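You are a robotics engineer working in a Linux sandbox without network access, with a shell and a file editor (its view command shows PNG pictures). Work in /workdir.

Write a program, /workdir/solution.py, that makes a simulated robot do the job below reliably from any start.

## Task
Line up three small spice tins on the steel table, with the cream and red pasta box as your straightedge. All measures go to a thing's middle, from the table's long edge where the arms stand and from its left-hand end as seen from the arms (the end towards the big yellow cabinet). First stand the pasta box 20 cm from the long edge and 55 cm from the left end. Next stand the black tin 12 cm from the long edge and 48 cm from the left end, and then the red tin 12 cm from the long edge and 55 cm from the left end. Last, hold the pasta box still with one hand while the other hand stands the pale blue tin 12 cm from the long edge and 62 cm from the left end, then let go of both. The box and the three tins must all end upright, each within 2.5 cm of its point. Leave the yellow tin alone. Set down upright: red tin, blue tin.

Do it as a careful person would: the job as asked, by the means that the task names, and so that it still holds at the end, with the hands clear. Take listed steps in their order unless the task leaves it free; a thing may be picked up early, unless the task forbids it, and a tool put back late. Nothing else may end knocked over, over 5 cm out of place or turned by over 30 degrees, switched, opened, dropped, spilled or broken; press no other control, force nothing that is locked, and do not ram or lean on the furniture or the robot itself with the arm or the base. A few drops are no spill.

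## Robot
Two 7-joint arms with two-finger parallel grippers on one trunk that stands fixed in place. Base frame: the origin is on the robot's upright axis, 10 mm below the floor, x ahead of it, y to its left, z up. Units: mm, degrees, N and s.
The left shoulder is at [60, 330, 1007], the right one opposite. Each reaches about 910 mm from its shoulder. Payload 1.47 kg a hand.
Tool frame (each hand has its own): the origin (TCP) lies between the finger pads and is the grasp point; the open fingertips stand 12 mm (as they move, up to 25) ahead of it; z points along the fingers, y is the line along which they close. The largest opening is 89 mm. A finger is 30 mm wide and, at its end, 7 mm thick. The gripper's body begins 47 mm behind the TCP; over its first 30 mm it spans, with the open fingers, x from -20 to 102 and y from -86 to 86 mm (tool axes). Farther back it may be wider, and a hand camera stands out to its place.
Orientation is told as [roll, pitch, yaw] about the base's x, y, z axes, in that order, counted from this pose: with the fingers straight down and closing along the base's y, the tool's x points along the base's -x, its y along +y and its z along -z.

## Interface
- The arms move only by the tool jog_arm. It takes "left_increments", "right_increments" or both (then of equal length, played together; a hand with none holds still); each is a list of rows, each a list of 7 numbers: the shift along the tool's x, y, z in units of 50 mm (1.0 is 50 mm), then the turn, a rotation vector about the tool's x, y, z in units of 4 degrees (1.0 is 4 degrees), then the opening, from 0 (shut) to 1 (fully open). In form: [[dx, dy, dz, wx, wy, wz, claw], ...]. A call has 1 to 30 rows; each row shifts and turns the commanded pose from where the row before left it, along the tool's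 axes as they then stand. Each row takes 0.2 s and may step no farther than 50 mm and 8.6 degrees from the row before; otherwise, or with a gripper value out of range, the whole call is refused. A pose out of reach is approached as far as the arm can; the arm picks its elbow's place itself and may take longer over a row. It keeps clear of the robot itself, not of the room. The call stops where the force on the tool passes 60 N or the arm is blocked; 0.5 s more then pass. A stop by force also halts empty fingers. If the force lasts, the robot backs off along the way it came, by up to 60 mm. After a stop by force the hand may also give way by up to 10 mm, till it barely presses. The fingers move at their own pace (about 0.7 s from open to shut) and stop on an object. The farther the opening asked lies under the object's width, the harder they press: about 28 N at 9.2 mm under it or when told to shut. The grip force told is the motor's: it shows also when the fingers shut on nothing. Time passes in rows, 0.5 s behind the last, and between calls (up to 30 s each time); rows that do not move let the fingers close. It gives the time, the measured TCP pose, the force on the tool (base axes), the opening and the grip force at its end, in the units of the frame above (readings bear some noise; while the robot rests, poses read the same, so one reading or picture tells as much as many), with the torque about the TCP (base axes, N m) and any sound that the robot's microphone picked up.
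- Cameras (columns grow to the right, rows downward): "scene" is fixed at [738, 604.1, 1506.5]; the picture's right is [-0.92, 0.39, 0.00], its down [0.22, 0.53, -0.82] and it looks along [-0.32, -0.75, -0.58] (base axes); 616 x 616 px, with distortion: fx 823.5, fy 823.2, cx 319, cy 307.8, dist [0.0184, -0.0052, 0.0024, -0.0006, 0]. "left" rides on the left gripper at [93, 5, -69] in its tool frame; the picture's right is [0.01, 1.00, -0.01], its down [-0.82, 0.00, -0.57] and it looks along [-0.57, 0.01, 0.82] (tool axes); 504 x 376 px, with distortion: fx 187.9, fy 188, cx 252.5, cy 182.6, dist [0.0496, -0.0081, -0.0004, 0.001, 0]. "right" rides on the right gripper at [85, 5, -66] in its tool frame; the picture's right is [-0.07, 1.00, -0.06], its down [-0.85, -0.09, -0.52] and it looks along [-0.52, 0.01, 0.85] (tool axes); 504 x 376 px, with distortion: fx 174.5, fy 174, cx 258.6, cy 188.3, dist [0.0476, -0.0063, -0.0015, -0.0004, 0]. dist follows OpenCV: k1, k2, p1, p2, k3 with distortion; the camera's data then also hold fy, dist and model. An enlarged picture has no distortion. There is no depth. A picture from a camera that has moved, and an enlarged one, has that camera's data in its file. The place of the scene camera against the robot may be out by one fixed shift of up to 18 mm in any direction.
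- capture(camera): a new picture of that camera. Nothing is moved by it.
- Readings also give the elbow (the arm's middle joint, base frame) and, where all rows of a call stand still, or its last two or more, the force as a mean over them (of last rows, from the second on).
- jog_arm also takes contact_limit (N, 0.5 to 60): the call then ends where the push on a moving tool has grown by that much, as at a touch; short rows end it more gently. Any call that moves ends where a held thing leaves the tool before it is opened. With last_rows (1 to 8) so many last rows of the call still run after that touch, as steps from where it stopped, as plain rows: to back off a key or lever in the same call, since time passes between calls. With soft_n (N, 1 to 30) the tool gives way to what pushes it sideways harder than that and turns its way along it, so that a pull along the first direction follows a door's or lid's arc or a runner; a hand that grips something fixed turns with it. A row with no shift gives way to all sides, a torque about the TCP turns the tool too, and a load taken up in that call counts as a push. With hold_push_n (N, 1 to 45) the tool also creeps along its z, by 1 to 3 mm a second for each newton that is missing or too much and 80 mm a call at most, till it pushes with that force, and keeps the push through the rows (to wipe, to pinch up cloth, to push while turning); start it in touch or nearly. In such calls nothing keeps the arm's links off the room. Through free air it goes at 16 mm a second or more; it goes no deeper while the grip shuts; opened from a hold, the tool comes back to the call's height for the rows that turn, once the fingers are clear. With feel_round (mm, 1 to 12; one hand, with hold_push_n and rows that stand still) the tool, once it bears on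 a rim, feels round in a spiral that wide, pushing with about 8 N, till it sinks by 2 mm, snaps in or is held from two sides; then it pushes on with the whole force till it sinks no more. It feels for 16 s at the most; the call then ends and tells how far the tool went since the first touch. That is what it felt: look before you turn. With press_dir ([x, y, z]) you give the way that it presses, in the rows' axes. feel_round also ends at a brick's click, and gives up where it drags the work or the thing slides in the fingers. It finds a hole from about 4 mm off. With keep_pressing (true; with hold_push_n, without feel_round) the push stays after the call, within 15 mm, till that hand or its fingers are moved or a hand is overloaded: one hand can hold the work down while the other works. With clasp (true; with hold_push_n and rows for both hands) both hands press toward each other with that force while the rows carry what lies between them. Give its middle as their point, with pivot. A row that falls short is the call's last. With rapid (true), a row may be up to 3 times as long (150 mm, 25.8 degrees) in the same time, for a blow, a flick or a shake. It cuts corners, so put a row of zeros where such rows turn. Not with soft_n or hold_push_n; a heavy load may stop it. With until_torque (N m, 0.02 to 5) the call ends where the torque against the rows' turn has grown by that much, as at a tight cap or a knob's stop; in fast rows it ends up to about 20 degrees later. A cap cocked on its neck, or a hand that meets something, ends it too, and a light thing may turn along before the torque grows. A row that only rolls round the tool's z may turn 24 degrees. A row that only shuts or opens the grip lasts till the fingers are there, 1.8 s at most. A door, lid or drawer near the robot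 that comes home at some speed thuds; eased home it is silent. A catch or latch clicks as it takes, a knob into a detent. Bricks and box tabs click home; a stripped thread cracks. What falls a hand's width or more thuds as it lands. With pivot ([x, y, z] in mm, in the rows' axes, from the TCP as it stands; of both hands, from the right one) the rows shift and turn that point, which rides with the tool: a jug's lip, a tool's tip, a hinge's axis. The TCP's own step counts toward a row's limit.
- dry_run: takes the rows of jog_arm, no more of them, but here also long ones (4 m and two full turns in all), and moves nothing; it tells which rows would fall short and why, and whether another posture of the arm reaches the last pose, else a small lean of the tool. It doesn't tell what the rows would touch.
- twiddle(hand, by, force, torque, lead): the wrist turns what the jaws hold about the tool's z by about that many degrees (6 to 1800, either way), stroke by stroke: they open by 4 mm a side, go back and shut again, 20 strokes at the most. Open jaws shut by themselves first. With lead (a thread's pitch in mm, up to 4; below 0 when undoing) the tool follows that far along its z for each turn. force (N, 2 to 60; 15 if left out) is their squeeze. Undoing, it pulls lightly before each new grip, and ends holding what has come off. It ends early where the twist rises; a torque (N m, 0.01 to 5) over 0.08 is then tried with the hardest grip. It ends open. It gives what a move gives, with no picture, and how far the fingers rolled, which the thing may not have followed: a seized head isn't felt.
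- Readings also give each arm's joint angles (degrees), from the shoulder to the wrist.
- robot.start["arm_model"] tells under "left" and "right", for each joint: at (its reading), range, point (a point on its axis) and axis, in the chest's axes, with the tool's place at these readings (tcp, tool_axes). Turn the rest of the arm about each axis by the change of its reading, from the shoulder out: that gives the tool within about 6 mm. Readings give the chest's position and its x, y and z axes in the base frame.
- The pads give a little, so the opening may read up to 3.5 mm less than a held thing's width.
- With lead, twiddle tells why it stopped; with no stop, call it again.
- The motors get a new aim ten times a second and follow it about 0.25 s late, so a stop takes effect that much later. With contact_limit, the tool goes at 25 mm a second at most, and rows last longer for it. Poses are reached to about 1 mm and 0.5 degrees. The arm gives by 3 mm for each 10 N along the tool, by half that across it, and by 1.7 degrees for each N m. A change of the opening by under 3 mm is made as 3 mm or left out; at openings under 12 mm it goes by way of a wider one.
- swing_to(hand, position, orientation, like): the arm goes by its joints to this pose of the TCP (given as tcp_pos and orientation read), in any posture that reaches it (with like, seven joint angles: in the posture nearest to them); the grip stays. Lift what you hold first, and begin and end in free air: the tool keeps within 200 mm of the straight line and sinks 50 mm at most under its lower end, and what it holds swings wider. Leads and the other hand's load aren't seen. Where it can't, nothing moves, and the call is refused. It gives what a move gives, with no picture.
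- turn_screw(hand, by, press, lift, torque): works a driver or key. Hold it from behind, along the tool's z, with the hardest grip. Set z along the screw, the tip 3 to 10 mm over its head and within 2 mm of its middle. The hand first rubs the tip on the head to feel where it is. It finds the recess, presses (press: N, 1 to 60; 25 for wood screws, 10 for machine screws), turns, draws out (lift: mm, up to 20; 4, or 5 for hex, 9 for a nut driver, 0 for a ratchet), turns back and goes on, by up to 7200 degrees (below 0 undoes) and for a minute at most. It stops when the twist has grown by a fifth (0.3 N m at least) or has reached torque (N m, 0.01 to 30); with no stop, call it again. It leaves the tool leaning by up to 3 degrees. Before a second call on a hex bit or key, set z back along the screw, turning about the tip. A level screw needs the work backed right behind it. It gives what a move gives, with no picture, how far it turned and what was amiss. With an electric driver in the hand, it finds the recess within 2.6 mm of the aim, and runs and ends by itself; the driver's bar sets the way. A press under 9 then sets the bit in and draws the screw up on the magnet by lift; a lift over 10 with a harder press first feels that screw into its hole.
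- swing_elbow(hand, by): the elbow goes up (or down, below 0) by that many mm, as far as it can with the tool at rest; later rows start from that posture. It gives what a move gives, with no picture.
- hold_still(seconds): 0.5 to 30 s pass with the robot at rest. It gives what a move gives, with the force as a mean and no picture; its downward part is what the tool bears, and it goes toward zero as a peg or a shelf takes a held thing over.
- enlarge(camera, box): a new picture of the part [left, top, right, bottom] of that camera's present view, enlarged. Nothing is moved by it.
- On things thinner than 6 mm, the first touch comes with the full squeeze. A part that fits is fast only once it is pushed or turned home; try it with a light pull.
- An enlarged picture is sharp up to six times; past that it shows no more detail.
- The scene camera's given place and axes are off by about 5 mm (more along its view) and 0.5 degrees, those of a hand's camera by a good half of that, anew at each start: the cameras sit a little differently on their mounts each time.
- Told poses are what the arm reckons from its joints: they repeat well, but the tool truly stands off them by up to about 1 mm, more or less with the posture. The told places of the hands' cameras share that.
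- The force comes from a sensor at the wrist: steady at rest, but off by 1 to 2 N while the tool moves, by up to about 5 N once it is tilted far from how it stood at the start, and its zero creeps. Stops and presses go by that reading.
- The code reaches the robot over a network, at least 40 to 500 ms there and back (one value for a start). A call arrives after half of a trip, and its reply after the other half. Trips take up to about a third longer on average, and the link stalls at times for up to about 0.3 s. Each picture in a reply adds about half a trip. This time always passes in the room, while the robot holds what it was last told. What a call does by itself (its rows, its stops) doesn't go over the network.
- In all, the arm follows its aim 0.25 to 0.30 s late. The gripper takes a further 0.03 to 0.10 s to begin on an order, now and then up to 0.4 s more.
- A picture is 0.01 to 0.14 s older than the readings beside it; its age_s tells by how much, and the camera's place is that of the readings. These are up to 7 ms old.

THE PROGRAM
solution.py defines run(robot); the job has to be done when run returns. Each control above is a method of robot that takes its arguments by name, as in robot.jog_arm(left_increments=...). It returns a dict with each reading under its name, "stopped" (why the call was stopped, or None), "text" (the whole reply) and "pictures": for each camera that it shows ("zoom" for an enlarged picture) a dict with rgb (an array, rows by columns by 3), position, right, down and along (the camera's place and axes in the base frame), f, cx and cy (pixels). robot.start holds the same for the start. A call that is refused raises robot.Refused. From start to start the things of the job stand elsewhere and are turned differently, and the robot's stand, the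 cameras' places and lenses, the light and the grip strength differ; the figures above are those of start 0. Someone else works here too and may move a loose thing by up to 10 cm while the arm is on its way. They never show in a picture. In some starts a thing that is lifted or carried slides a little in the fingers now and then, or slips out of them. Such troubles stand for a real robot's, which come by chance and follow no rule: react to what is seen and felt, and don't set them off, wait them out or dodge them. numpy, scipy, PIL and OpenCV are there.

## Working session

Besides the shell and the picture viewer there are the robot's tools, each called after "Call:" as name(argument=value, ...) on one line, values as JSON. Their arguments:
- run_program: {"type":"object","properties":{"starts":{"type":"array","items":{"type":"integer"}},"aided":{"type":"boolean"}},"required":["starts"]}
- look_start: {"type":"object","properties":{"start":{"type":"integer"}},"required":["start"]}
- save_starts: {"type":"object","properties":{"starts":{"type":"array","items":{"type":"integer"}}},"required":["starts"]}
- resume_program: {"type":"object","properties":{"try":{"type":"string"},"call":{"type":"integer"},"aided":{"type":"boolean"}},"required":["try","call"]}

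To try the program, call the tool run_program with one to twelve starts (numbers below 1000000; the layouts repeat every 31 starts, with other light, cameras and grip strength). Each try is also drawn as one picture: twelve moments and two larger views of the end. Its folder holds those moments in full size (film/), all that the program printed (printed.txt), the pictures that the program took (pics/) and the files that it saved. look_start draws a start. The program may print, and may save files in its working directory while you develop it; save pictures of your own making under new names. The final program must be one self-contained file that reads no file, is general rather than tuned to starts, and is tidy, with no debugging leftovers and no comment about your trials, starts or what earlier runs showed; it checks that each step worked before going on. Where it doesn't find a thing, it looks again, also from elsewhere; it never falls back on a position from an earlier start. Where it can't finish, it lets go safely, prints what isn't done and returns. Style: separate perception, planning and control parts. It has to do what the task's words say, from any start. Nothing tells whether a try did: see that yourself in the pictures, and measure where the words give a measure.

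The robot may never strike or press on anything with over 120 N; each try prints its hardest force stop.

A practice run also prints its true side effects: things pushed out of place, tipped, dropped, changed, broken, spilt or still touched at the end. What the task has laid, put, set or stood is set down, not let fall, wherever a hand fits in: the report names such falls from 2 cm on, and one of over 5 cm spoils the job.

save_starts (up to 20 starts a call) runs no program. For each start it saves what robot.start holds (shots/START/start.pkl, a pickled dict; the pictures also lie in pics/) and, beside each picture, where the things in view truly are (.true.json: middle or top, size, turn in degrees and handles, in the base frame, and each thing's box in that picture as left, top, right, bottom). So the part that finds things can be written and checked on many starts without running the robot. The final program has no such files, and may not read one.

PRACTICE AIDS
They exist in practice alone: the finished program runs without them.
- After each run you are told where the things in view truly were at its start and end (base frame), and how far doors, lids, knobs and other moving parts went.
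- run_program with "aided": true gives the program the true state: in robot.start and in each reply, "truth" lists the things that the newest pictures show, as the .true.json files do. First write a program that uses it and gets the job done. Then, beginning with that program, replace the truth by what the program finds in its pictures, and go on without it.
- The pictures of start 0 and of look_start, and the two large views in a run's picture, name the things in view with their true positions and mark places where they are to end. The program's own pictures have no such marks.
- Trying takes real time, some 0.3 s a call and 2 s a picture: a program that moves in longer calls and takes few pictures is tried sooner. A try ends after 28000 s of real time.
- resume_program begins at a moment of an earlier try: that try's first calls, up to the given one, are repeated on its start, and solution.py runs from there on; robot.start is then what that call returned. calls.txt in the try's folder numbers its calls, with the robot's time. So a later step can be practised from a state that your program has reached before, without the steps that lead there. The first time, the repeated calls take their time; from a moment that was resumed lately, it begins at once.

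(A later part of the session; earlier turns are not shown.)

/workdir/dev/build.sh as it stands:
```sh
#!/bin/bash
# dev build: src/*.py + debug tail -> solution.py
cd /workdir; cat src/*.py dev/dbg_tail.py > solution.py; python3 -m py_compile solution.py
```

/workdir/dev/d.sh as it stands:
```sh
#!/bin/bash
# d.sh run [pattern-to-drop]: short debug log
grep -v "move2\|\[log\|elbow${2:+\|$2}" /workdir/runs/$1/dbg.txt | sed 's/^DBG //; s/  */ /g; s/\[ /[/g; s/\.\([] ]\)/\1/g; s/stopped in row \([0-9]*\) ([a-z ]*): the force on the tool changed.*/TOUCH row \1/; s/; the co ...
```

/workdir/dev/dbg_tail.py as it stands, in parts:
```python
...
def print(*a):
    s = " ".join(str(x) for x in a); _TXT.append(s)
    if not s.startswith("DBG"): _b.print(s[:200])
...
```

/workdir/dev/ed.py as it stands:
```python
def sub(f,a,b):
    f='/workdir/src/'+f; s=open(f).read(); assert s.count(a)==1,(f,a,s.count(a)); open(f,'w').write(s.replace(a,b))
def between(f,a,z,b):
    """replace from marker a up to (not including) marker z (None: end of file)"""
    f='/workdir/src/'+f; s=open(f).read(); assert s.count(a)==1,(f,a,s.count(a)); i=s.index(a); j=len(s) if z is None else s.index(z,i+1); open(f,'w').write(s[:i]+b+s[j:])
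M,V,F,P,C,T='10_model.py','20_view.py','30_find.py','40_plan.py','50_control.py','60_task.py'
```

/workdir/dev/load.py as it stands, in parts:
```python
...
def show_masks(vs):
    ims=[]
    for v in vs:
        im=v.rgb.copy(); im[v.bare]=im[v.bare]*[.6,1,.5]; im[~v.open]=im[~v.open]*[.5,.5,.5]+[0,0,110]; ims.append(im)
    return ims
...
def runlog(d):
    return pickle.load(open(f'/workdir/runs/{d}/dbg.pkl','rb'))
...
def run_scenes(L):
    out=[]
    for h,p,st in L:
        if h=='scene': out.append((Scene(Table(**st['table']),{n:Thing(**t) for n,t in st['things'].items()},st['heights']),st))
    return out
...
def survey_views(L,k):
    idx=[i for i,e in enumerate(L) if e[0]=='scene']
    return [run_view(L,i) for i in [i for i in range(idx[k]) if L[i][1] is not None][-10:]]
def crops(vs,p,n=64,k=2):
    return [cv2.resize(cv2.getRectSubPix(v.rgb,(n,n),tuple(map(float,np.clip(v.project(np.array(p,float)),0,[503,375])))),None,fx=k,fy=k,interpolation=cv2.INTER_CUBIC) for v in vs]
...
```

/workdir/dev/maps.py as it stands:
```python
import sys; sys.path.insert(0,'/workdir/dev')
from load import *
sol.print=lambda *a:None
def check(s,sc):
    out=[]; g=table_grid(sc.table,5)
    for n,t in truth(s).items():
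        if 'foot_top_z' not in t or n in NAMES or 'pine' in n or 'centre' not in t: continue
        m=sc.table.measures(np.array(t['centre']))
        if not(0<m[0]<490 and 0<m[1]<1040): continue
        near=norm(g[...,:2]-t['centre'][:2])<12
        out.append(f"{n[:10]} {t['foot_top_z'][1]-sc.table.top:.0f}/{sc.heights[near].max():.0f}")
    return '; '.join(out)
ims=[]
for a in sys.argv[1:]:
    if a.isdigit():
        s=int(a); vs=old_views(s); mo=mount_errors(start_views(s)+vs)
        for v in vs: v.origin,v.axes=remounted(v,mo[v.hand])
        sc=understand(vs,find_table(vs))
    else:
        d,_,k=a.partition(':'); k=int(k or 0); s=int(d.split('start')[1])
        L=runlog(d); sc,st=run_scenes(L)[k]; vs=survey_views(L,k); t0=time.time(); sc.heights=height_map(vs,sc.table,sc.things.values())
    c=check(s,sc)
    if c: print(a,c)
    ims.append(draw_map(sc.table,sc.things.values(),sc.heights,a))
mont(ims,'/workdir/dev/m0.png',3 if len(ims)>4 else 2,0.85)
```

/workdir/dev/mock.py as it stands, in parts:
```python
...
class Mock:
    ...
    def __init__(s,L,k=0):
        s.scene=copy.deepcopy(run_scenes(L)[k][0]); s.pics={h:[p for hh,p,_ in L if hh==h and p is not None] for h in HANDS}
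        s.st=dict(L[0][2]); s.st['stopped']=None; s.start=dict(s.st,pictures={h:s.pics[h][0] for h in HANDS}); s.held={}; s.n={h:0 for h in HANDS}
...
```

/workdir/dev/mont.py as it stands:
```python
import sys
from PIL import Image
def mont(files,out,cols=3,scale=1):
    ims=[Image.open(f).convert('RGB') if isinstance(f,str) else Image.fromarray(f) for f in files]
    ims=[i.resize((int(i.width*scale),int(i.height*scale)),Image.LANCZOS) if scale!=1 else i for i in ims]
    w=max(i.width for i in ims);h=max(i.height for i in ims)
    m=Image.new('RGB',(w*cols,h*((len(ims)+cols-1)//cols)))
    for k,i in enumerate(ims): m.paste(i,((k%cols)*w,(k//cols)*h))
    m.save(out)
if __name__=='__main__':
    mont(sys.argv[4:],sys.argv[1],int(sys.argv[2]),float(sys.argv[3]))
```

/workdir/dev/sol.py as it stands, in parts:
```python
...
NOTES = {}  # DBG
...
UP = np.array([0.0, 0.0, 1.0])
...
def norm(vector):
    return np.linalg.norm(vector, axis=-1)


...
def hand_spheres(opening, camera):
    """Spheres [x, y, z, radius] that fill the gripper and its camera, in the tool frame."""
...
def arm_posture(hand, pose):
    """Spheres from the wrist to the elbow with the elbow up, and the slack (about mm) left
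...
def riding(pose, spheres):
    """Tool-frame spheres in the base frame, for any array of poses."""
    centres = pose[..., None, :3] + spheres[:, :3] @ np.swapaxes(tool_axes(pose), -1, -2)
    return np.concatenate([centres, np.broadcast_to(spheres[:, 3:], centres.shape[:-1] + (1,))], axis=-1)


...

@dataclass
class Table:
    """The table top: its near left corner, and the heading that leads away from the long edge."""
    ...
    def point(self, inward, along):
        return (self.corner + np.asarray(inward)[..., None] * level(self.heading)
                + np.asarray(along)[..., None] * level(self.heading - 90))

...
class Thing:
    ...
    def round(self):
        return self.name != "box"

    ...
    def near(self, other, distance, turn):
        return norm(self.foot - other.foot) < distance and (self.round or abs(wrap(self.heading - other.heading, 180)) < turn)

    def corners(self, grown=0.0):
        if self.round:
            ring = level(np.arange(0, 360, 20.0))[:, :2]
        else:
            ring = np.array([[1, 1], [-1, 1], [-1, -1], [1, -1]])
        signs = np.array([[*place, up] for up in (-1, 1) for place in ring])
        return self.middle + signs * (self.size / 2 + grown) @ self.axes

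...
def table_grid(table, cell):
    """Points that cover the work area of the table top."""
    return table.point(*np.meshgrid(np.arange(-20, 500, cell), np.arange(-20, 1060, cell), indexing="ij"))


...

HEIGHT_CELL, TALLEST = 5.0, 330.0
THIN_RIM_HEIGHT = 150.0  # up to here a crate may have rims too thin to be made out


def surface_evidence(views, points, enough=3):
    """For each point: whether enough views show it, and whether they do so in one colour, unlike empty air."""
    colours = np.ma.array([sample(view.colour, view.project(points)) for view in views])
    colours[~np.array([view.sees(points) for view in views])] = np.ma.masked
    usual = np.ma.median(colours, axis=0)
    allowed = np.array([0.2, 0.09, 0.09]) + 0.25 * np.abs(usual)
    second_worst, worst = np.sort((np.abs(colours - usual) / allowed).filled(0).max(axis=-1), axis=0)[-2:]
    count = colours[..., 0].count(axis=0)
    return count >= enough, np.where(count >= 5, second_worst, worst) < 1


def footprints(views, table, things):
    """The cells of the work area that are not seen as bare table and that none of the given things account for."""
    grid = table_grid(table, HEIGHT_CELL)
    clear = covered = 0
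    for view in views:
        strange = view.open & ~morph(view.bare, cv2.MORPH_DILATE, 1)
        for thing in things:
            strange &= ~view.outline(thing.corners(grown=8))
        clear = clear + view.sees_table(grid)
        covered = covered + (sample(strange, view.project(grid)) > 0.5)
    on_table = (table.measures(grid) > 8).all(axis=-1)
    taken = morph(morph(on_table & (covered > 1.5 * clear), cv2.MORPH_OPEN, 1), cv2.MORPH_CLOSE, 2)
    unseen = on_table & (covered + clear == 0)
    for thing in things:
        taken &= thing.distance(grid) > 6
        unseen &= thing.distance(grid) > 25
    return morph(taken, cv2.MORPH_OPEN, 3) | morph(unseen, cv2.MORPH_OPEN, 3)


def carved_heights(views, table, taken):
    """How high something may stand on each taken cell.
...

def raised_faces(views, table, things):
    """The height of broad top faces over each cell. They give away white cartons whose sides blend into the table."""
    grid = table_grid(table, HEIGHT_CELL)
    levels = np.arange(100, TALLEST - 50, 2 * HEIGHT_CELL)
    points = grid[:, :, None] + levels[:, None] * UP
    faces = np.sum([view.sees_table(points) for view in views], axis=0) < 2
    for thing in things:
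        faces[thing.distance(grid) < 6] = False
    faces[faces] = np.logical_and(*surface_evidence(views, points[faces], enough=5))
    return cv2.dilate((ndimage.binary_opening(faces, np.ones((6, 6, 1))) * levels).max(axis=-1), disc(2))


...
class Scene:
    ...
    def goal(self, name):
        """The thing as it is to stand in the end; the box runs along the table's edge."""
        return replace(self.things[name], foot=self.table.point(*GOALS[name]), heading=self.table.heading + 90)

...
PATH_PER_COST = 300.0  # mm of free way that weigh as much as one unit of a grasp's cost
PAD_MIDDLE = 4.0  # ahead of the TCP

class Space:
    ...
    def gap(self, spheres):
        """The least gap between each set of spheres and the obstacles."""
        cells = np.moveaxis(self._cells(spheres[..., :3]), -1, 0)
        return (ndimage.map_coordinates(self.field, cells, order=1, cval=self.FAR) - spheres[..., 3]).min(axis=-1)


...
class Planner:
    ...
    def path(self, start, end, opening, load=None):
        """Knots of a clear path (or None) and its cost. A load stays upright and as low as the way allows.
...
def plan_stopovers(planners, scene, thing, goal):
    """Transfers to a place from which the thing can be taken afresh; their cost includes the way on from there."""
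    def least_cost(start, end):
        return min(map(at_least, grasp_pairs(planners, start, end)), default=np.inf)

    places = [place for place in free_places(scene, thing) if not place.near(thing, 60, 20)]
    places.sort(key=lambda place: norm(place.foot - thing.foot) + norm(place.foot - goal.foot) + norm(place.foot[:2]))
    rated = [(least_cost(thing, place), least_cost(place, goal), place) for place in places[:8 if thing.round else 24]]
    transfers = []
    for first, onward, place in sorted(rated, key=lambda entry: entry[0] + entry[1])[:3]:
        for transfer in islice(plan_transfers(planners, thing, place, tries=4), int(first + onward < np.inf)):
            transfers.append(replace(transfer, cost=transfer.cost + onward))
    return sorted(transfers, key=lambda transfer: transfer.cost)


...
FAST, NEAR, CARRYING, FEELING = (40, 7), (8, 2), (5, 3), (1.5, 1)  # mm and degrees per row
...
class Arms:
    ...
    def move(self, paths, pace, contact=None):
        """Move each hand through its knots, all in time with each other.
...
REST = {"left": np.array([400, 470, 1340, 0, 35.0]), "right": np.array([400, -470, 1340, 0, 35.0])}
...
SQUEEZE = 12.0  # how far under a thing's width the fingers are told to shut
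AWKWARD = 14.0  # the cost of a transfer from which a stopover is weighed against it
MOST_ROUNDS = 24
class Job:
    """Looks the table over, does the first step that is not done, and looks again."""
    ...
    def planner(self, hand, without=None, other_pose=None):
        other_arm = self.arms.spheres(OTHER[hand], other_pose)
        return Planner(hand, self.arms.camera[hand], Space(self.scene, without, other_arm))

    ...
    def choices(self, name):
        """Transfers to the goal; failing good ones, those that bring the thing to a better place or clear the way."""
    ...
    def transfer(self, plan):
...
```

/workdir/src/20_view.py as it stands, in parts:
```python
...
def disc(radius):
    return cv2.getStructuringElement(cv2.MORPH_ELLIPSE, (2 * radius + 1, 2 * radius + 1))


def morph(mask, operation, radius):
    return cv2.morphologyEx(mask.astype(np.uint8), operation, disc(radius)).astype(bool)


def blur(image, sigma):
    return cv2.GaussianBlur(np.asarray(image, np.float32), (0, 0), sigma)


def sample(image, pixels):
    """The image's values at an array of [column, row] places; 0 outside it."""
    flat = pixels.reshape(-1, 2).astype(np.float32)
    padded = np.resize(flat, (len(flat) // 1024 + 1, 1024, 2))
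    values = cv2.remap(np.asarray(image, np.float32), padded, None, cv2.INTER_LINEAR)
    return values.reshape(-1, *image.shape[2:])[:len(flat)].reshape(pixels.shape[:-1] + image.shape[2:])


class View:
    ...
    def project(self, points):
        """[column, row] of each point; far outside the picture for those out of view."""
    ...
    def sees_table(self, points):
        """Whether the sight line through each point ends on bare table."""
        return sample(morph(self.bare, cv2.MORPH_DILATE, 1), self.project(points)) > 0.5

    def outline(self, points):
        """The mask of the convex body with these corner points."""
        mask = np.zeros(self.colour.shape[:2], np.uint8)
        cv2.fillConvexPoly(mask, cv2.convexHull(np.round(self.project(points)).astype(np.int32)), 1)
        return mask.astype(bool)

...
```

View /workdir/dev/m0.png

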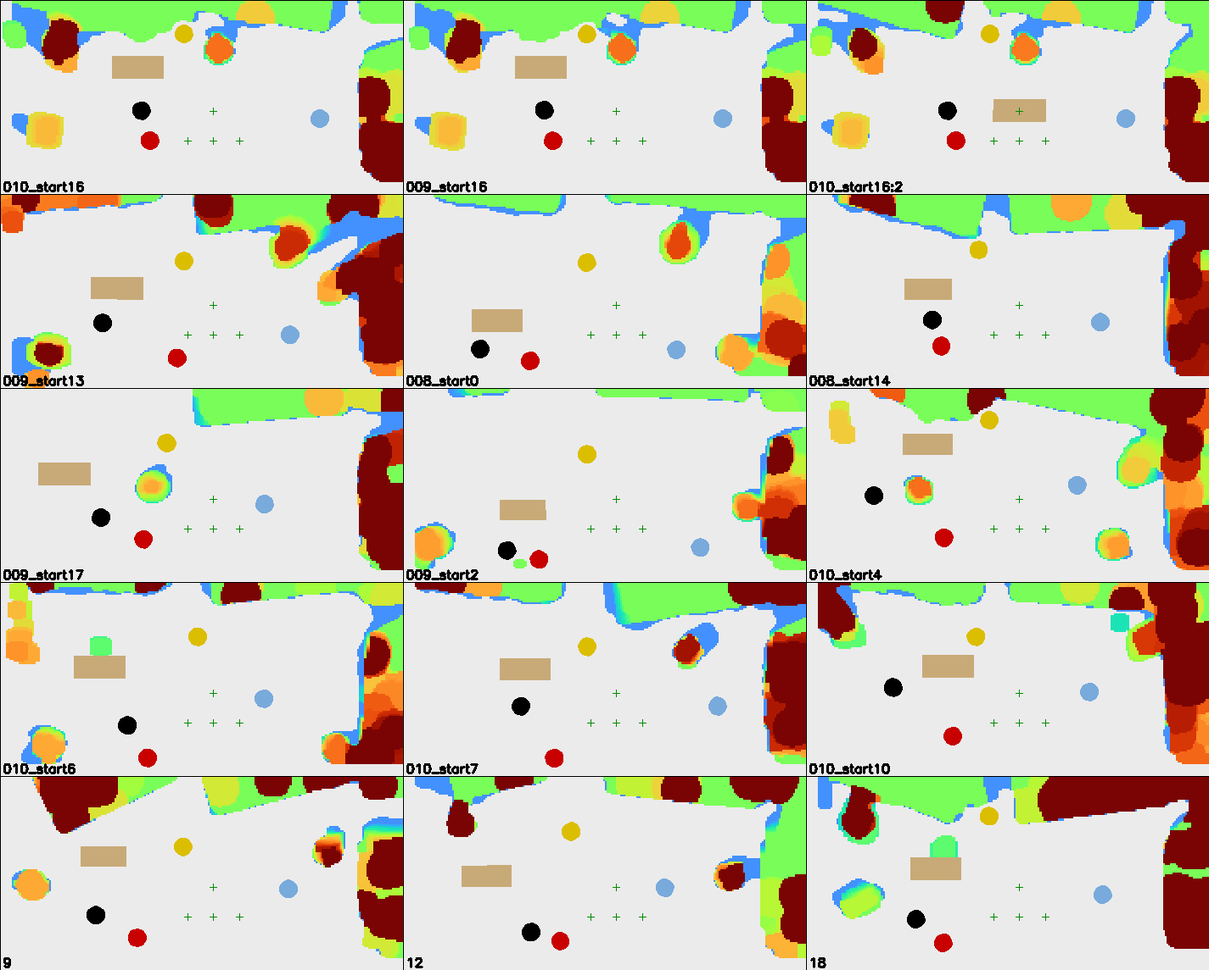

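```bash
cd /workdir && cat > /tmp/e.py <<'E'
import sys; sys.path.insert(0,'/workdir/dev')
from ed import *
between(F,'def footprints','    on_table = (table','''def unexplained(view, things):
    """The mask of what is neither the robot, nor bare table, nor one of the given things."""
    known = [morph(view.bare, cv2.MORPH_DILATE, 1)] + [view.outline(thing.corners(grown=8)) for thing in things]
    return view.open & ~np.any(known, axis=0)


def footprints(views, table, things):
    """The cells of the work area on which something else than the given things may stand."""
    grid = table_grid(table, HEIGHT_CELL)
    clear = sum(view.sees_table(grid) for view in views)
    covered = sum(sample(unexplained(view, things), view.project(grid)) > 0.5 for view in views)
''')
between(F,'def raised_faces','@dataclass\nclass Scene','''def white_tops(views, table, things):
    """The height of white top faces over each cell. They give away cartons whose sides blend into the table."""
    levels = np.arange(100, TALLEST - 50, 2 * HEIGHT_CELL)
    points = table_grid(table, HEIGHT_CELL)[:, :, None] + levels[:, None] * UP
    white = other = 0
    for view in views:
        colour, strange, pixels = blur(view.colour, 1.0), unexplained(view, things), view.project(points)
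        mask = strange & (colour[..., 0] > -0.2) & (norm(colour[..., 1:]) < 0.12)
        white = white + sample(mask, pixels)
        other = other + sample((strange | view.bare) & ~mask, pixels)
    faces = ndimage.binary_opening((white > 3) & (white > 3 * other), np.ones((6, 6, 1)))
    return cv2.dilate((faces * levels).max(axis=-1), disc(2))


def height_map(views, table, things):
    """How high anything but the given things may stand on each cell of the work area."""
    return np.maximum(carved_heights(views, table, footprints(views, table, things)), white_tops(views, table, things))


''')
sub(F,'def surface_evidence(views, points, enough=3):','def surface_evidence(views, points):')
sub(F,'return count >= enough, np','return count >= 3, np')
E
python3 /tmp/e.py; time python3 dev/maps.py 010_start16 009_start16 010_start16:2 009_start13 008_start0 008_start14 009_start17 009_start2 010_start4 010_start6 010_start7 010_start10 9 12 18
```

```text
010_start16 milk carto 202/220
009_start16 milk carto 203/220
010_start16:2 milk carto 202/220
009_start13 water bott 279/295; milk carto 207/330
008_start0 passata bo 221/230
009_start17 passata bo 220/230
009_start2 passata bo 221/235; vinegar bo 241/255
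010_start4 passata bo 219/235
010_start6 vinegar bo 241/255; passata bo 221/230
9 passata bo 220/230
18 coffee bri 139/175
real	0m33.420s
user	0m36.490s
sys	0m2.502s
```

View /workdir/dev/m0.png

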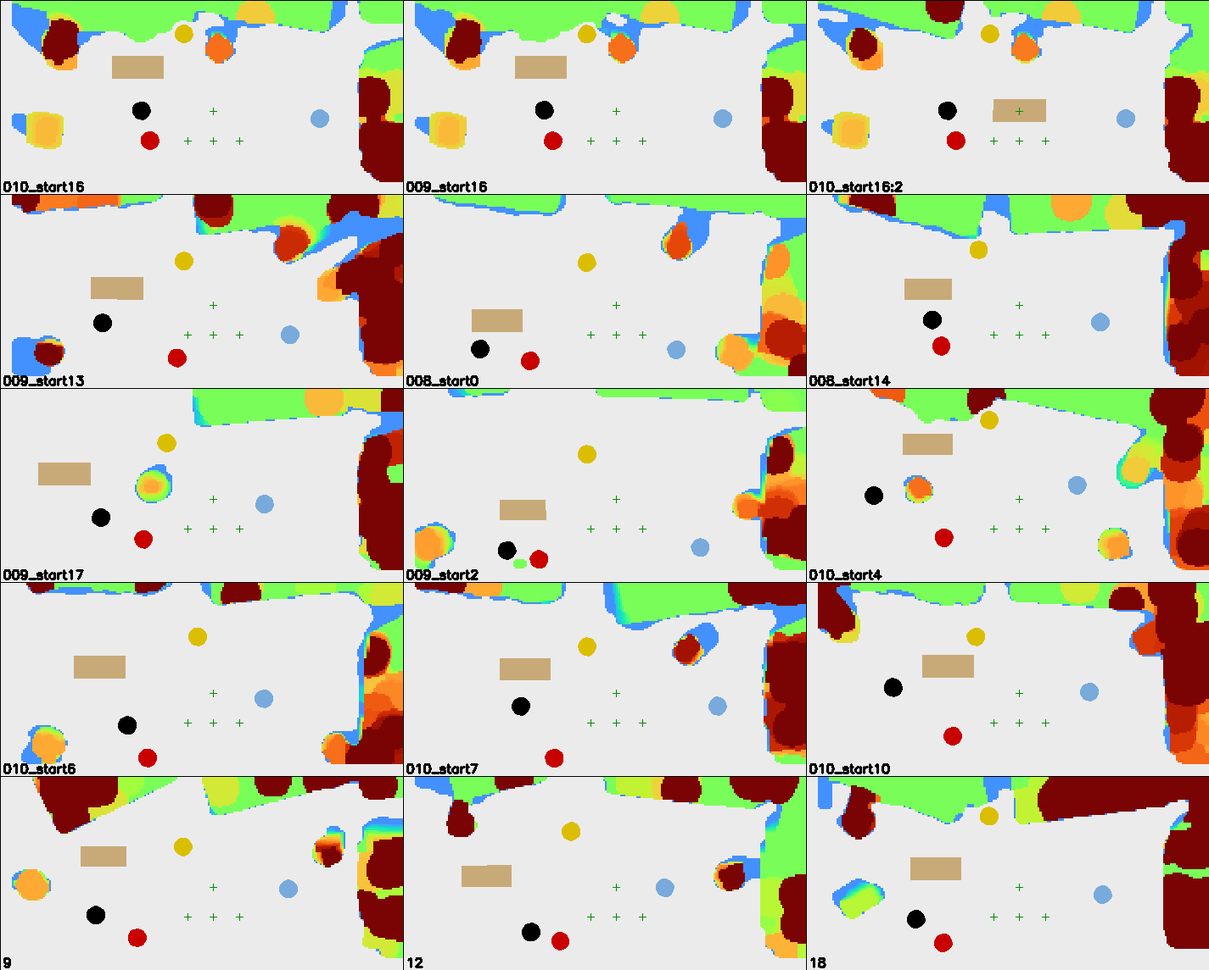

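```bash
cd /workdir && cat > /tmp/a.py <<'E'
import sys; sys.path.insert(0,'/workdir/dev')
from load import *
sol.print=lambda *a:None
L=runlog('009_start2'); vs=survey_views(L,0); sc,st=run_scenes(L)[0]
p=sc.table.point(30,295); print(sc.heights[10,63], white_tops(vs,sc.table,sc.things.values())[10,63],footprints(vs,sc.table,sc.things.values())[10,63])
print([(int(v.sees_table(p[None])[0]),int(sample(unexplained(v,sc.things.values()),v.project(p[None]))[0])) for v in vs])
a=crops(vs,p,70,1.9)
for v,im in zip(vs,show_masks(vs)): v.rgb=im
Image.fromarray(np.vstack([np.hstack(a),np.hstack(crops(vs,p,70,1.9))])).save('/workdir/dev/m0.png')
E
time python3 /tmp/a.py
```

```text
150.0 0.0 True
[(0, 1), (0, 0), (0, 1), (0, 0), (0, 0), (0, 0), (0, 0), (0, 0), (0, 1), (0, 0)]
real	0m1.373s
user	0m1.458s
sys	0m0.132s
```

View /workdir/dev/m0.png

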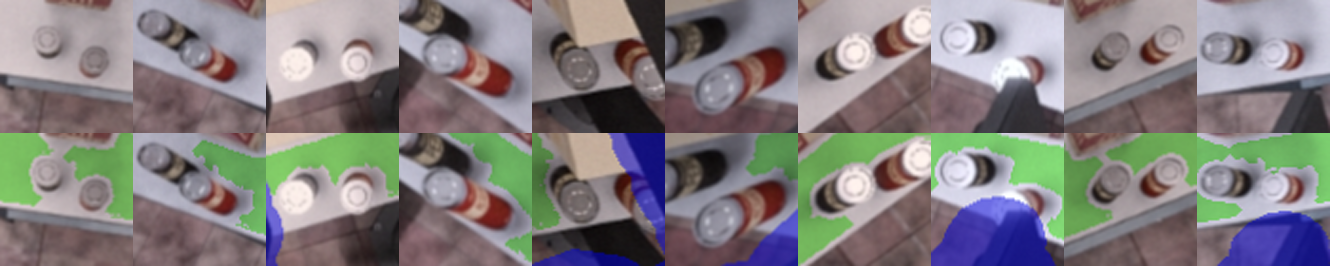

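```bash
cd /workdir && cat > /tmp/e.py <<'E'
import sys; sys.path.insert(0,'/workdir/dev')
from ed import *
sub(F,'''    return morph(taken, cv2.MORPH_OPEN, 3) | morph(unseen, cv2.MORPH_OPEN, 3)
''','''    labels, _ = ndimage.label(morph(taken, cv2.MORPH_OPEN, 3) | morph(unseen, cv2.MORPH_OPEN, 3))
    return (labels > 0) & (np.bincount(labels.ravel())[labels] * HEIGHT_CELL ** 2 > SMALLEST_FOOTPRINT)
''')
sub(F,'''HEIGHT_CELL, TALLEST = 5.0, 330.0
''','''HEIGHT_CELL, TALLEST, SMALLEST_FOOTPRINT = 5.0, 330.0, 1250.0
''')
s=open('/workdir/dev/mock.py').read()
s=s.replace("s.pics={h:","s.scene.heights=height_map(survey_views(L,k),s.scene.table,s.scene.things.values()); s.pics={h:")
open('/workdir/dev/mock.py','w').write(s)
E
python3 /tmp/e.py; dev/build.sh; time python3 dev/mock.py 010_start4 | cut -c1-220
```

```text
DBG scene [408.4 470.6 903.2] 4.88 box [780. 197.] [131.  54. 190.] 95 yellow [859.  38.] red [533. 133.] black [630. 330.] blue [ 704. -211.] done set()
DBG plan box left 32.7 TURN 12 skew 9 [ 2.3  7.2 16. ] offset 44 depth 60 [ 775.  245. 1033.  -76.   88.] 89 [ 765.  243. 1033.  -64.   88.] rise 0
DBG scene [408.4 470.6 903.2] 4.88 box [780. 197.] [131.  54. 190.] 107 yellow [859.  38.] red [533. 133.] black [630. 330.] blue [ 704. -211.] done set()
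DBG plan box left 21.7 [15.3  6.7  4.   6.3] offset 39 depth 30 [ 768.  237. 1066.  -73.   48.] 89 [ 651.  -19. 1066.  -85.   48.] rise 92
DBG scene [408.4 470.6 903.2] 4.88 box [654. -60.] [131.  54. 190.] 95 yellow [859.  38.] red [533. 133.] black [630. 330.] blue [ 704. -211.] done {'box'}
DBG plan black left 8.5 [4.7 0.7 3.7 3.9] offset 0 depth 25 [630. 332. 944. -90.  30.] 89 [569.   5. 944. -82.  30.] rise 67
DBG scene [408.4 470.6 903.2] 4.88 box [654. -60.] [131.  54. 190.] 95 yellow [859.  38.] red [533. 133.] black [569.   3.] blue [ 704. -211.] done {'box', 'black'}
DBG plan red left 7.4 [5.6 0.5 4.7 1.8] offset 0 depth 25 [532. 131. 944.  52.  35.] 89 [573. -69. 944.  53.  35.] rise 30
DBG scene [408.4 470.6 903.2] 4.88 box [654. -60.] [131.  54. 190.] 95 yellow [859.  38.] red [575. -67.] black [569.   3.] blue [ 704. -211.] done {'red', 'black', 'box'}
DBG plan blue left 19.2 [10.1  7.4  0.4  1.3] offset 0 depth 25 [ 701. -211.  942.    0.   65.] 68 [ 539. -162.  942.   22.   65.] rise 30
DBG scene [408.4 470.6 903.2] 4.88 box [654. -60.] [131.  54. 190.] 95 yellow [859.  38.] red [575. -67.] black [569.   3.] blue [ 543. -160.] done {'red', 'black', 'box'}
DBG plan blue right 8.1 [7.6 2.  4.3 0.5] offset 0 depth 25 [ 541. -161.  944. -135.  -25.] 89 [ 580. -138.  944. -120.  -25.] rise 30 hold [ 651.  -15. 1066.  -85.   36.]
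DBG scene [408.4 470.6 903.2] 4.88 box [654. -60.] [131.  54. 190.] 95 yellow [859.  38.] red [575. -67.] black [569.   3.] blue [ 581. -137.] done {'black', 'red', 'blue', 'box'}
robot time 408.8 cpu 139
real	2m21.682s
user	2m20.216s
sys	0m3.908s
```

```bash
cd /workdir && cat > dev/opts.py <<'E'
"""opts.py run scene name [n]: list the first n choices"""
import sys; sys.path.insert(0,'/workdir/dev')
from mock import *
def job_at(d,k):
    L=runlog(d); m=Mock(L,k); sol.print=lambda *a:None
    j=Job(m); j.arms.move(REST,FAST); j.scene=m.scene; j.table=m.scene.table; return j
def parts(p,pose,load=None,op=89):
    pose=np.atleast_2d(pose); arm,slack=arm_posture(p.hand,pose); sp=riding(pose,hand_spheres(op,p.camera))
    return f"slack {slack.min():.0f} hand {p.space.gap(sp).min():.0f} arm {p.space.gap(arm).min():.0f}"
if __name__=='__main__':
    j=job_at(sys.argv[1],int(sys.argv[2])); t0=time.time()
    for plan in islice(j.choices(sys.argv[3]),int(sys.argv[4]) if sys.argv[4:] else 4):
        p=j.planner(plan.hand,plan.goal.name,plan.hold.pose if plan.hold else None)
        print(round(time.time()-t0),plan.goal.name, plan.hand, round(plan.cost, 1), *NOTES[plan.path.tobytes()], np.round(plan.pick.pose), round(plan.pick.opening), np.round(plan.place.pose), "rise", round(plan.path[:, 2].max() - plan.pick.pose[2]), *(["hold", np.round(plan.hold.pose)] if plan.hold else []),'|',parts(p,plan.pick.pose,op=plan.pick.opening),'|',parts(p,plan.place.pose,op=plan.place.opening))
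E
python3 dev/opts.py 010_start4 -2 blue 6
```

```text
23 blue right 20.3 [17.7  9.7  6.6  2.6] offset 0 depth 25 [ 704. -209.  944.  -23.   25.] 68 [ 580. -136.  944.  -45.   25.] rise 31 hold [ 651.  -15. 1068.  -85.   36.] | slack 29 hand 5 arm 30 | slack 43 hand 5 arm 71
25 blue left 21.6 [12.   6.2  0.4  1.5] offset 0 depth 25 [ 702. -210.  942.    0.   65.] 60 [ 539. -162.  942.   22.   65.] rise 30 | slack 21 hand 7 arm 63 | slack 60 hand 31 arm 98
26 blue right 23.0 [19.3 10.   6.9  3.7] offset 0 depth 25 [ 704. -209.  944.  157.  -25.] 68 [ 580. -136.  944.  135.  -25.] rise 55 hold [ 651.  -15. 1068.  -85.   36.] | slack 29 hand 5 arm 30 | slack 43 hand 5 arm 71
27 blue left 24.1 [12.   6.2  0.5  4.5] offset 0 depth 25 [ 702. -210.  942.    0.   65.] 60 [515. 117. 942.  22.  65.] rise 35 | slack 21 hand 7 arm 63 | slack 42 hand 47 arm 98
28 blue right 24.4 [11.4  9.7  0.5  5.2] offset 0 depth 25 [ 704. -209.  944.  -23.   25.] 68 [511. 189. 944. -15.  25.] rise 47 | slack 29 hand 5 arm 30 | slack 52 hand 42 arm 98
29 blue right 24.7 [19.6  9.7  7.6  5.1] offset 0 depth 25 [ 704. -209.  944.  -23.   25.] 68 [ 580. -139.  944.   75.   25.] rise 55 hold [ 651.  -15. 1068.  -85.   36.] | slack 29 hand 5 arm 30 | slack 36 hand 8 arm 32
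```

```bash
cd /workdir && cat > /tmp/e.py <<'E'
import sys; sys.path.insert(0,'/workdir/dev')
from ed import *
sub(P,'''PAD_MIDDLE = 4.0''','''STOPOVER_COST = 7.0
PAD_MIDDLE = 4.0''')
sub(P,'''if not place.near(thing, 60, 20)]''','''if not place.near(thing, 60, 20) and not place.near(goal, 80, 20)]''')
sub(P,'cost=transfer.cost + onward))','cost=transfer.cost + STOPOVER_COST + onward))')
sub(T,'AWKWARD = 14.0','AWKWARD = 20.0')
E
python3 /tmp/e.py; dev/build.sh
```

```text
(no output)
```

Call:
run_program(starts=[4,6,17,3,8,18])

```text
start 4: the program ran to its end; ended at 591 s after 265 calls; force stops 0; side effects: none; picture: runs/011_start4/film.png
truly, at the start (base frame, mm): pasta box middle [782.0, 198.0, 998.0], turned 95.0 degrees; sorting table edge top [598.0, -214.0, 902.0], turned 95.0 degrees; pepper tin middle [632.0, 330.0, 933.0], turned -75.0 degrees; chilli powder tin middle [535.0, 134.0, 933.0], turned -15.0 degrees; aniseed tin middle [705.0, -209.0, 933.0], turned 120.0 degrees; passata bottle middle [556.0, -318.0, 1012.0], turned 121.0 degrees
truly, at the end (base frame, mm): pasta box middle [656.0, -60.0, 998.0], turned 95.0 degrees; sorting table edge top [598.0, -214.0, 902.0], turned 95.0 degrees; pepper tin middle [569.0, 3.0, 933.0], turned -78.0 degrees; chilli powder tin middle [575.0, -67.0, 933.0], turned -16.0 degrees; aniseed tin middle [582.0, -137.0, 933.0], turned 90.0 degrees; passata bottle middle [556.0, -318.0, 1012.0], turned 121.0 degrees

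start 6: the program ran to its end; ended at 524 s after 233 calls; force stops 0; side effects: none; picture: runs/011_start6/film.png
truly, at the start (base frame, mm): pasta box middle [778.0, 190.0, 1003.0], turned 87.0 degrees; sorting table edge top [612.0, -257.0, 903.0], turned 87.0 degrees; pepper tin middle [617.0, 124.0, 934.0], turned -48.0 degrees; chilli powder tin middle [527.0, 75.0, 934.0], turned -9.0 degrees; aniseed tin middle [668.0, -243.0, 934.0], turned 109.0 degrees; vinegar bottle middle [528.0, -425.0, 1023.0], turned 78.0 degrees; passata bottle middle [581.0, 339.0, 1013.0], turned -68.0 degrees
truly, at the end (base frame, mm): pasta box middle [689.0, -111.0, 1003.0], turned 87.0 degrees; sorting table edge top [612.0, -257.0, 903.0], turned 87.0 degrees; pepper tin middle [616.0, -38.0, 934.0], turned -55.0 degrees; chilli powder tin middle [612.0, -108.0, 934.0], turned -8.0 degrees; aniseed tin middle [607.0, -178.0, 934.0], turned 109.0 degrees; vinegar bottle middle [528.0, -425.0, 1023.0], turned 78.0 degrees; passata bottle middle [581.0, 339.0, 1013.0], turned -68.0 degrees

start 17: the program ran to its end; ended at 420 s after 196 calls; force stops 0; side effects: none; picture: runs/011_start17/film.png
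truly, at the start (base frame, mm): pasta box middle [704.0, 181.0, 997.0], turned 83.0 degrees; sorting table edge top [500.0, -348.0, 896.0], turned 83.0 degrees; pepper tin middle [575.0, 97.0, 927.0], turned -82.0 degrees; chilli powder tin middle [504.0, -8.0, 927.0], turned -154.0 degrees; aniseed tin middle [558.0, -342.0, 927.0], turned -1.0 degrees; passata bottle middle [640.0, -49.0, 1006.0], turned 32.0 degrees
truly, at the end (base frame, mm): pasta box middle [586.0, -211.0, 997.0], turned 83.0 degrees; sorting table edge top [500.0, -348.0, 896.0], turned 83.0 degrees; pepper tin middle [516.0, -131.0, 927.0], turned -75.0 degrees; chilli powder tin middle [507.0, -200.0, 927.0], turned -154.0 degrees; aniseed tin middle [499.0, -265.0, 927.0], turned 22.0 degrees

start 3: the program ran to its end; ended at 387 s after 201 calls; force stops 0; side effects: none; picture: runs/011_start3/film.png
truly, at the start (base frame, mm): pasta box middle [736.0, 279.0, 990.0], turned 92.0 degrees; sorting table edge top [632.0, -239.0, 899.0], turned 92.0 degrees; pepper tin middle [606.0, 325.0, 930.0], turned -19.0 degrees; chilli powder tin middle [531.0, 173.0, 930.0], turned 158.0 degrees; aniseed tin middle [658.0, -232.0, 930.0], turned -76.0 degrees
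truly, at the end (base frame, mm): pasta box middle [698.0, -88.0, 990.0], turned 91.0 degrees; sorting table edge top [632.0, -239.0, 899.0], turned 92.0 degrees; pepper tin middle [618.0, -20.0, 930.0], turned -37.0 degrees; chilli powder tin middle [617.0, -91.0, 930.0], turned 105.0 degrees; aniseed tin middle [619.0, -160.0, 930.0], turned -53.0 degrees; passata bottle middle [634.0, -401.0, 1009.0], turned -51.0 degrees

start 8: the program ran to its end; ended at 448 s after 234 calls; force stops 0; side effects: none; picture: runs/011_start8/film.png
truly, at the start (base frame, mm): pasta box middle [723.0, 141.0, 994.0], turned 91.0 degrees; sorting table edge top [615.0, -198.0, 900.0], turned 91.0 degrees; pepper tin middle [621.0, 162.0, 931.0], turned 44.0 degrees; chilli powder tin middle [527.0, 108.0, 931.0], turned 178.0 degrees; aniseed tin middle [647.0, -304.0, 931.0], turned -135.0 degrees
truly, at the end (base frame, mm): pasta box middle [685.0, -50.0, 994.0], turned 91.0 degrees; sorting table edge top [615.0, -198.0, 900.0], turned 91.0 degrees; pepper tin middle [603.0, 20.0, 931.0], turned 29.0 degrees; chilli powder tin middle [603.0, -50.0, 931.0], turned -160.0 degrees; aniseed tin middle [604.0, -117.0, 931.0], turned -135.0 degrees
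Looking again: the pale blue tin is not where it was

start 18: the program ran to its end; ended at 418 s after 217 calls; force stops 0; side effects: none; picture: runs/011_start18/film.png
truly, at the start (base frame, mm): pasta box middle [731.0, 43.0, 1002.0], turned 87.0 degrees; sorting table edge top [591.0, -321.0, 905.0], turned 87.0 degrees; pepper tin middle [599.0, 105.0, 936.0], turned -178.0 degrees; chilli powder tin middle [531.0, 35.0, 936.0], turned 88.0 degrees; aniseed tin middle [637.0, -399.0, 936.0], turned -157.0 degrees; coffee brick middle [651.0, 251.0, 976.0], turned 119.0 degrees
truly, at the end (base frame, mm): pasta box middle [668.0, -174.0, 1002.0], turned 86.0 degrees; sorting table edge top [591.0, -321.0, 905.0], turned 87.0 degrees; pepper tin middle [594.0, -103.0, 936.0], turned 138.0 degrees; chilli powder tin middle [590.0, -172.0, 936.0], turned 51.0 degrees; aniseed tin middle [587.0, -241.0, 936.0], turned -142.0 degrees
Looking again: the black tin is not where it was
```

```bash
cd /workdir && cat > dev/chk.py <<'E'
"""stdin rows: start edge_x edge_y yaw box(x y) black(x y) red(x y) blue(x y)"""
import sys,numpy as np
for l in sys.stdin:
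    if not l.strip(): continue
    s,ex,ey,yaw,*p=map(float,l.split()); h=np.radians(yaw-90); i=np.array([np.cos(h),np.sin(h)]); a=np.array([i[1],-i[0]])
    P=np.reshape(p,(4,2))-[ex,ey]; M=np.column_stack([P@i+130,P@a+700])
    print(int(s),np.round(np.linalg.norm(M-[(200,550),(120,480),(120,550),(120,620)],axis=1),1))
E
python3 dev/chk.py <<'E'
4 598 -214 95 656 -60 569 3 575 -67 582 -137
6 612 -257 87 689 -111 616 -38 612 -108 607 -178
17 500 -348 83 586 -211 516 -131 507 -200 499 -265
3 632 -239 92 698 -88 618 -20 617 -91 619 -160
8 615 -198 91 685 -50 603 20 603 -50 604 -117
18 591 -321 87 668 -174 594 -103 590 -172 587 -241
E
for s in 4 6 17 3 8 18; do echo == $s; W=170 dev/d.sh 011_start$s 'move\|strain\|fingers\|scene\|confirm'; done; grep -h "elbow" runs/011_start{4,6}/dbg.txt | sed 's/  */ /g' | cut -c1-150 | head -30
```

```text
4 [2.  1.3 1.6 2. ]
6 [0.8 2.8 2.5 1.6]
17 [3.8 2.7 2.5 2.5]
3 [1.9 3.7 1.6 0.6]
8 [4.1 2.6 1.9 1.3]
18 [1.2 2.7 1.7 1.8]
== 4
plan box left 31.6 TURN 12 skew 9 [1.9 6.6 15.8] offset 44 depth 60 [776 245 1033 -76 88] 89 [766 243 1033 -64 88] rise 0
plan box left 20.1 [15.3 5.5 4.2 4.8] offset 38 depth 30 [768 237 1066 -69 48] 74 [651 -19 1066 -85 48] rise 81
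plan black left 8.7 [4.9 0.5 4 3.8] offset 0 depth 25 [630 332 943 -90 35] 89 [569 5 943 -90 35] rise 66
plan red left 7.8 [6 0.6 4.3 1.8] offset 0 depth 25 [533 132 944 -128 -25] 89 [574 -69 944 -127 -25] rise 30
plan black right 6.6 [5.9 2.1 3 0.7] offset 0 depth 25 [628 54 943 -45 50] 89 [567 5 943 -53 50] rise 30
plan blue right 26.8 [22.9 14.7 6.8 3.9] offset 0 depth 25 [704 -209 944 -22 25] 68 [580 -136 944 -45 25] rise 52 hold [651 -16 1067 -85 36]
== 6
plan box left 26.9 TURN -36 skew -30 [7.2 1 9.4] offset 42 depth 60 [772 141 1042 57 88] 89 [746 153 1042 21 88] rise 0
plan box right 17.6 [15.7 2.7 7.5 1.8] offset 42 depth 30 [750 153 1074 50 54] 89 [686 -159 1074 87 54] rise 30
plan black left 4.1 [3.3 0.5 2.6 0.8] offset 0 depth 25 [614 122 945 37 25] 89 [612 -40 945 30 25] rise 30
plan red left 9.4 [7.6 0.3 6.9 1.7] offset 0 depth 25 [523 73 944 38 35] 89 [607 -111 944 38 35] rise 30
plan blue right 11.3 [10.2 4.7 4.4 1.1] offset 0 depth 25 [665 -246 945 -135 -25] 89 [604 -180 945 -135 -25] rise 32 hold [691 -68 1044 -94 72]
== 17
plan box right 23.2 [15 8.9 1.1 8.2] offset 42 depth 30 [698 133 1067 83 54] 89 [581 -255 1067 83 54] rise 91
plan black right 4.8 [2.2 0.3 1.2 2.5] offset 0 depth 25 [572 97 934 -38 45] 89 [513 -129 934 -30 45] rise 50
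plan red right 10.7 [8.6 0.5 7 2.1] offset 0 depth 25 [503 -8 935 120 -25] 89 [506 -199 935 120 -25] rise 30
plan blue right 7.3 [6.5 0.8 4.7 0.8] offset 0 depth 25 [554 -348 934 60 50] 89 [498 -273 934 83 50] rise 30 hold [590 -176 1075 -97 42]
== 3
plan box left 8.5 [6.8 3.3 1.5 1.7] offset 25 depth 60 [733 307 1018 -88 88] 89 [696 -58 1018 -88 88] rise 30
plan black left 4.0 [2.4 0.5 1.6 1.5] offset 0 depth 25 [603 323 938 52 25] 89 [613 -22 938 37 25] rise 30
plan red right 7.8 [5.7 0.4 3.5 2.1] offset 0 depth 25 [530 171 938 -75 -25] 89 [616 -92 938 -128 -25] rise 30
plan blue right 6.2 [5.6 1.6 2.6 0.6] offset 0 depth 25 [657 -234 938 -142 -25] 89 [618 -162 938 -120 -25] rise 30 hold [696 -46 1020 -88 66]
== 8
plan box left 5.3 [4.5 0.7 0.6 0.8] offset 33 depth 38 [723 177 1048 -89 84] 89 [682 -11 1048 -89 84] rise 30
plan black left 3.2 [2.4 0.4 1.7 0.8] offset 0 depth 25 [621 159 939 45 25] 89 [600 19 939 30 25] rise 30
plan red left 6.6 [4.9 0.6 3.8 1.8] offset 0 depth 25 [526 106 938 30 30] 89 [602 -51 938 52 30] rise 30
plan blue right 5.2 [4.3 0.7 3.2 1 ] offset 0 depth 25 [647 -307 939 60 25] 89 [604 -121 939 82 25] rise 30 hold [684 -4 1027 -89 66]
Looking again: the pale blue tin is not where it was
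plan blue right 4.3 [3.5 0.4 2.8 0.8] offset 0 depth 25 [685 -245 938 90 30] 89 [604 -122 938 90 30] rise 30 hold [684 -3 1028 -89 66]
== 18
plan box right 6.0 [5.1 1 1.5 0.9] offset 30 depth 48 [728 9 1050 87 88] 89 [667 -211 1050 87 88] rise 30
plan black left 4.7 [3.6 0.5 2.8 1.1] offset 0 depth 25 [597 103 947 45 25] 89 [591 -104 947 30 25] rise 30
Looking again: the black tin is not where it was
plan black left 4.4 [2.9 0.5 1.1 1.5] offset 0 depth 25 [630 151 946 52 50] 89 [590 -103 946 8 50] rise 30
plan red right 10.5 [8.6 0.7 6.3 1.9] offset 0 depth 25 [530 32 947 -98 -25] 89 [588 -174 947 -135 -25] rise 31
plan blue right 6.5 [5.5 0.8 4.1 1 ] offset 0 depth 25 [635 -403 947 37 35] 89 [584 -245 947 52 35] rise 31 hold [670 -127 1051 -94 66]
DBG elbow unwind 29.0 left [-150. 40. 152. 94. -19. 86. -2.] [-33. -30. -1. 94. 18. 86. -31.] 
DBG elbow unwind 111.7 left [-149. 40. 152. 94. -20. 86. -2.] [-33. -30. -1. 94. 19. 85. -30.] 
DBG elbow unwind 115.4 right [113. -70. -9. 88. -86. 139. 32.] [-32. -30. -1. 95. 18. 85. -31.] 
DBG elbow unwind 220.7 left [-149. 40. 152. 94. -19. 86. -2.] [-33. -30. -1. 94. 18. 86. -31.] 
DBG elbow unwind 308.1 left [-150. 40. 152. 94. -18. 86. -3.] [-33. -30. -1. 94. 18. 86. -31.] 
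DBG elbow unwind 388.2 left [-149. 41. 152. 94. -20. 86. -2.] [-33. -30. -1. 95. 19. 85. -31.] 
DBG elbow unwind 391.9 right [114. -70. -9. 88. -87. 139. 32.] [-33. -30. -1. 95. 18. 85. -30.] 
DBG elbow 401.7 right [-14. -85. 8.] [-10. -72. 6.] [-30. -34. 16. 103. 10. 79. -2.] 
DBG elbow 404.7 right [ 28. -143. 28.] [ 19. -54. 5.] [ 0. -30. 16. 114. -12. 67. 37.] 
DBG elbow 421.6 right [-54. 35. 17.] [-26. 18. 5.] [ 40. 39. 20. 74. -60. 89. 116.] 
DBG elbow 443.5 right [ 33. 180. 35.] [29. 58. 5.] [ -6. -32. -14. 95. 4. 83. -19.] 
DBG elbow unwind 467.0 left [-148. 40. 152. 94. -20. 86. -2.] [-33. -30. -1. 94. 18. 86. -30.] 
DBG elbow 511.5 right [-115. 219. 96.] [ 4. 58. 5.] [ 27. -22. -26. 93. -9. 76. -2.] 
DBG elbow 565.5 right [-41. 131. 19.] [-13. 71. 5.] [ 29. -37. -15. 113. -24. 78. 30.] 
DBG elbow 568.9 right [ 37. 167. 30.] [29. 56. 4.] [ -7. -32. -14. 95. 5. 83. -20.] 
DBG elbow unwind 590.7 left [-148. 40. 152. 94. -20. 86. -2.] [-33. -30. -1. 94. 18. 86. -30.] 
DBG elbow 64.8 left [-105. 204. 64.] [-10. 70. 6.] [-30. -32. 18. 108. 3. 59. 9.] 
DBG elbow 68.4 left [ 19. 129. 28.] [15. 58. 6.] [-29. -18. 38. 107. -41. 51. 66.] 
DBG elbow 71.8 left [-37. -53. 11.] [-21. -32. 4.] [ -4. 17. 41. 88. -85. 83. 99.] 
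DBG elbow 100.2 left [ 33. -66. 6.] [ 30. -59. 4.] [ -6. -32. -14. 95. 4. 83. -20.] 
DBG elbow unwind 127.7 right [114. -69. -9. 87. -86. 139. 32.] [-33. -29. -1. 94. 18. 86. -30.] 
DBG elbow 162.8 right [-25. 50. 11.] [-24. 48. 9.] [ 4. 44. 38. 62. 13. 38. -50.] 
DBG elbow 169.4 right [-25. 66. 15.] [-25. 66. 15.] [-12. 39. 47. 72. 20. 45. -64.] 
DBG elbow 175.2 right [-18. 77. 18.] [-7. 38. 3.] [-11. 28. 29. 78. 42. 60. -84.] 
DBG elbow 238.6 left [-281. 204. 137.] [-9. 66. 5.] [-27. -35. 14. 108. 7. 74. 2.] 
DBG elbow 241.8 left [ 17. 111. 18.] [14. 57. 5.] [-11. -27. 21. 113. -9. 68. 39.] 
DBG elbow 259.6 left [-39. -50. 11.] [-23. -31. 4.] [ 12. 24. 28. 91. -39. 63. 85.] 
DBG elbow 287.4 left [ 37. -83. 9.] [ 28. -53. 4.] [ -8. -31. -13. 95. 5. 83. -20.] 
DBG elbow unwind 315.3 right [ 125. 30. -170. 93. 29. 90. -38.] [-33. -30. -1. 94. 18. 85. -30.] 
DBG elbow 326.5 left [-167. 225. 79.] [-10. 60. 4.] [-24. -39. 11. 114. 8. 71. -2.] 
```

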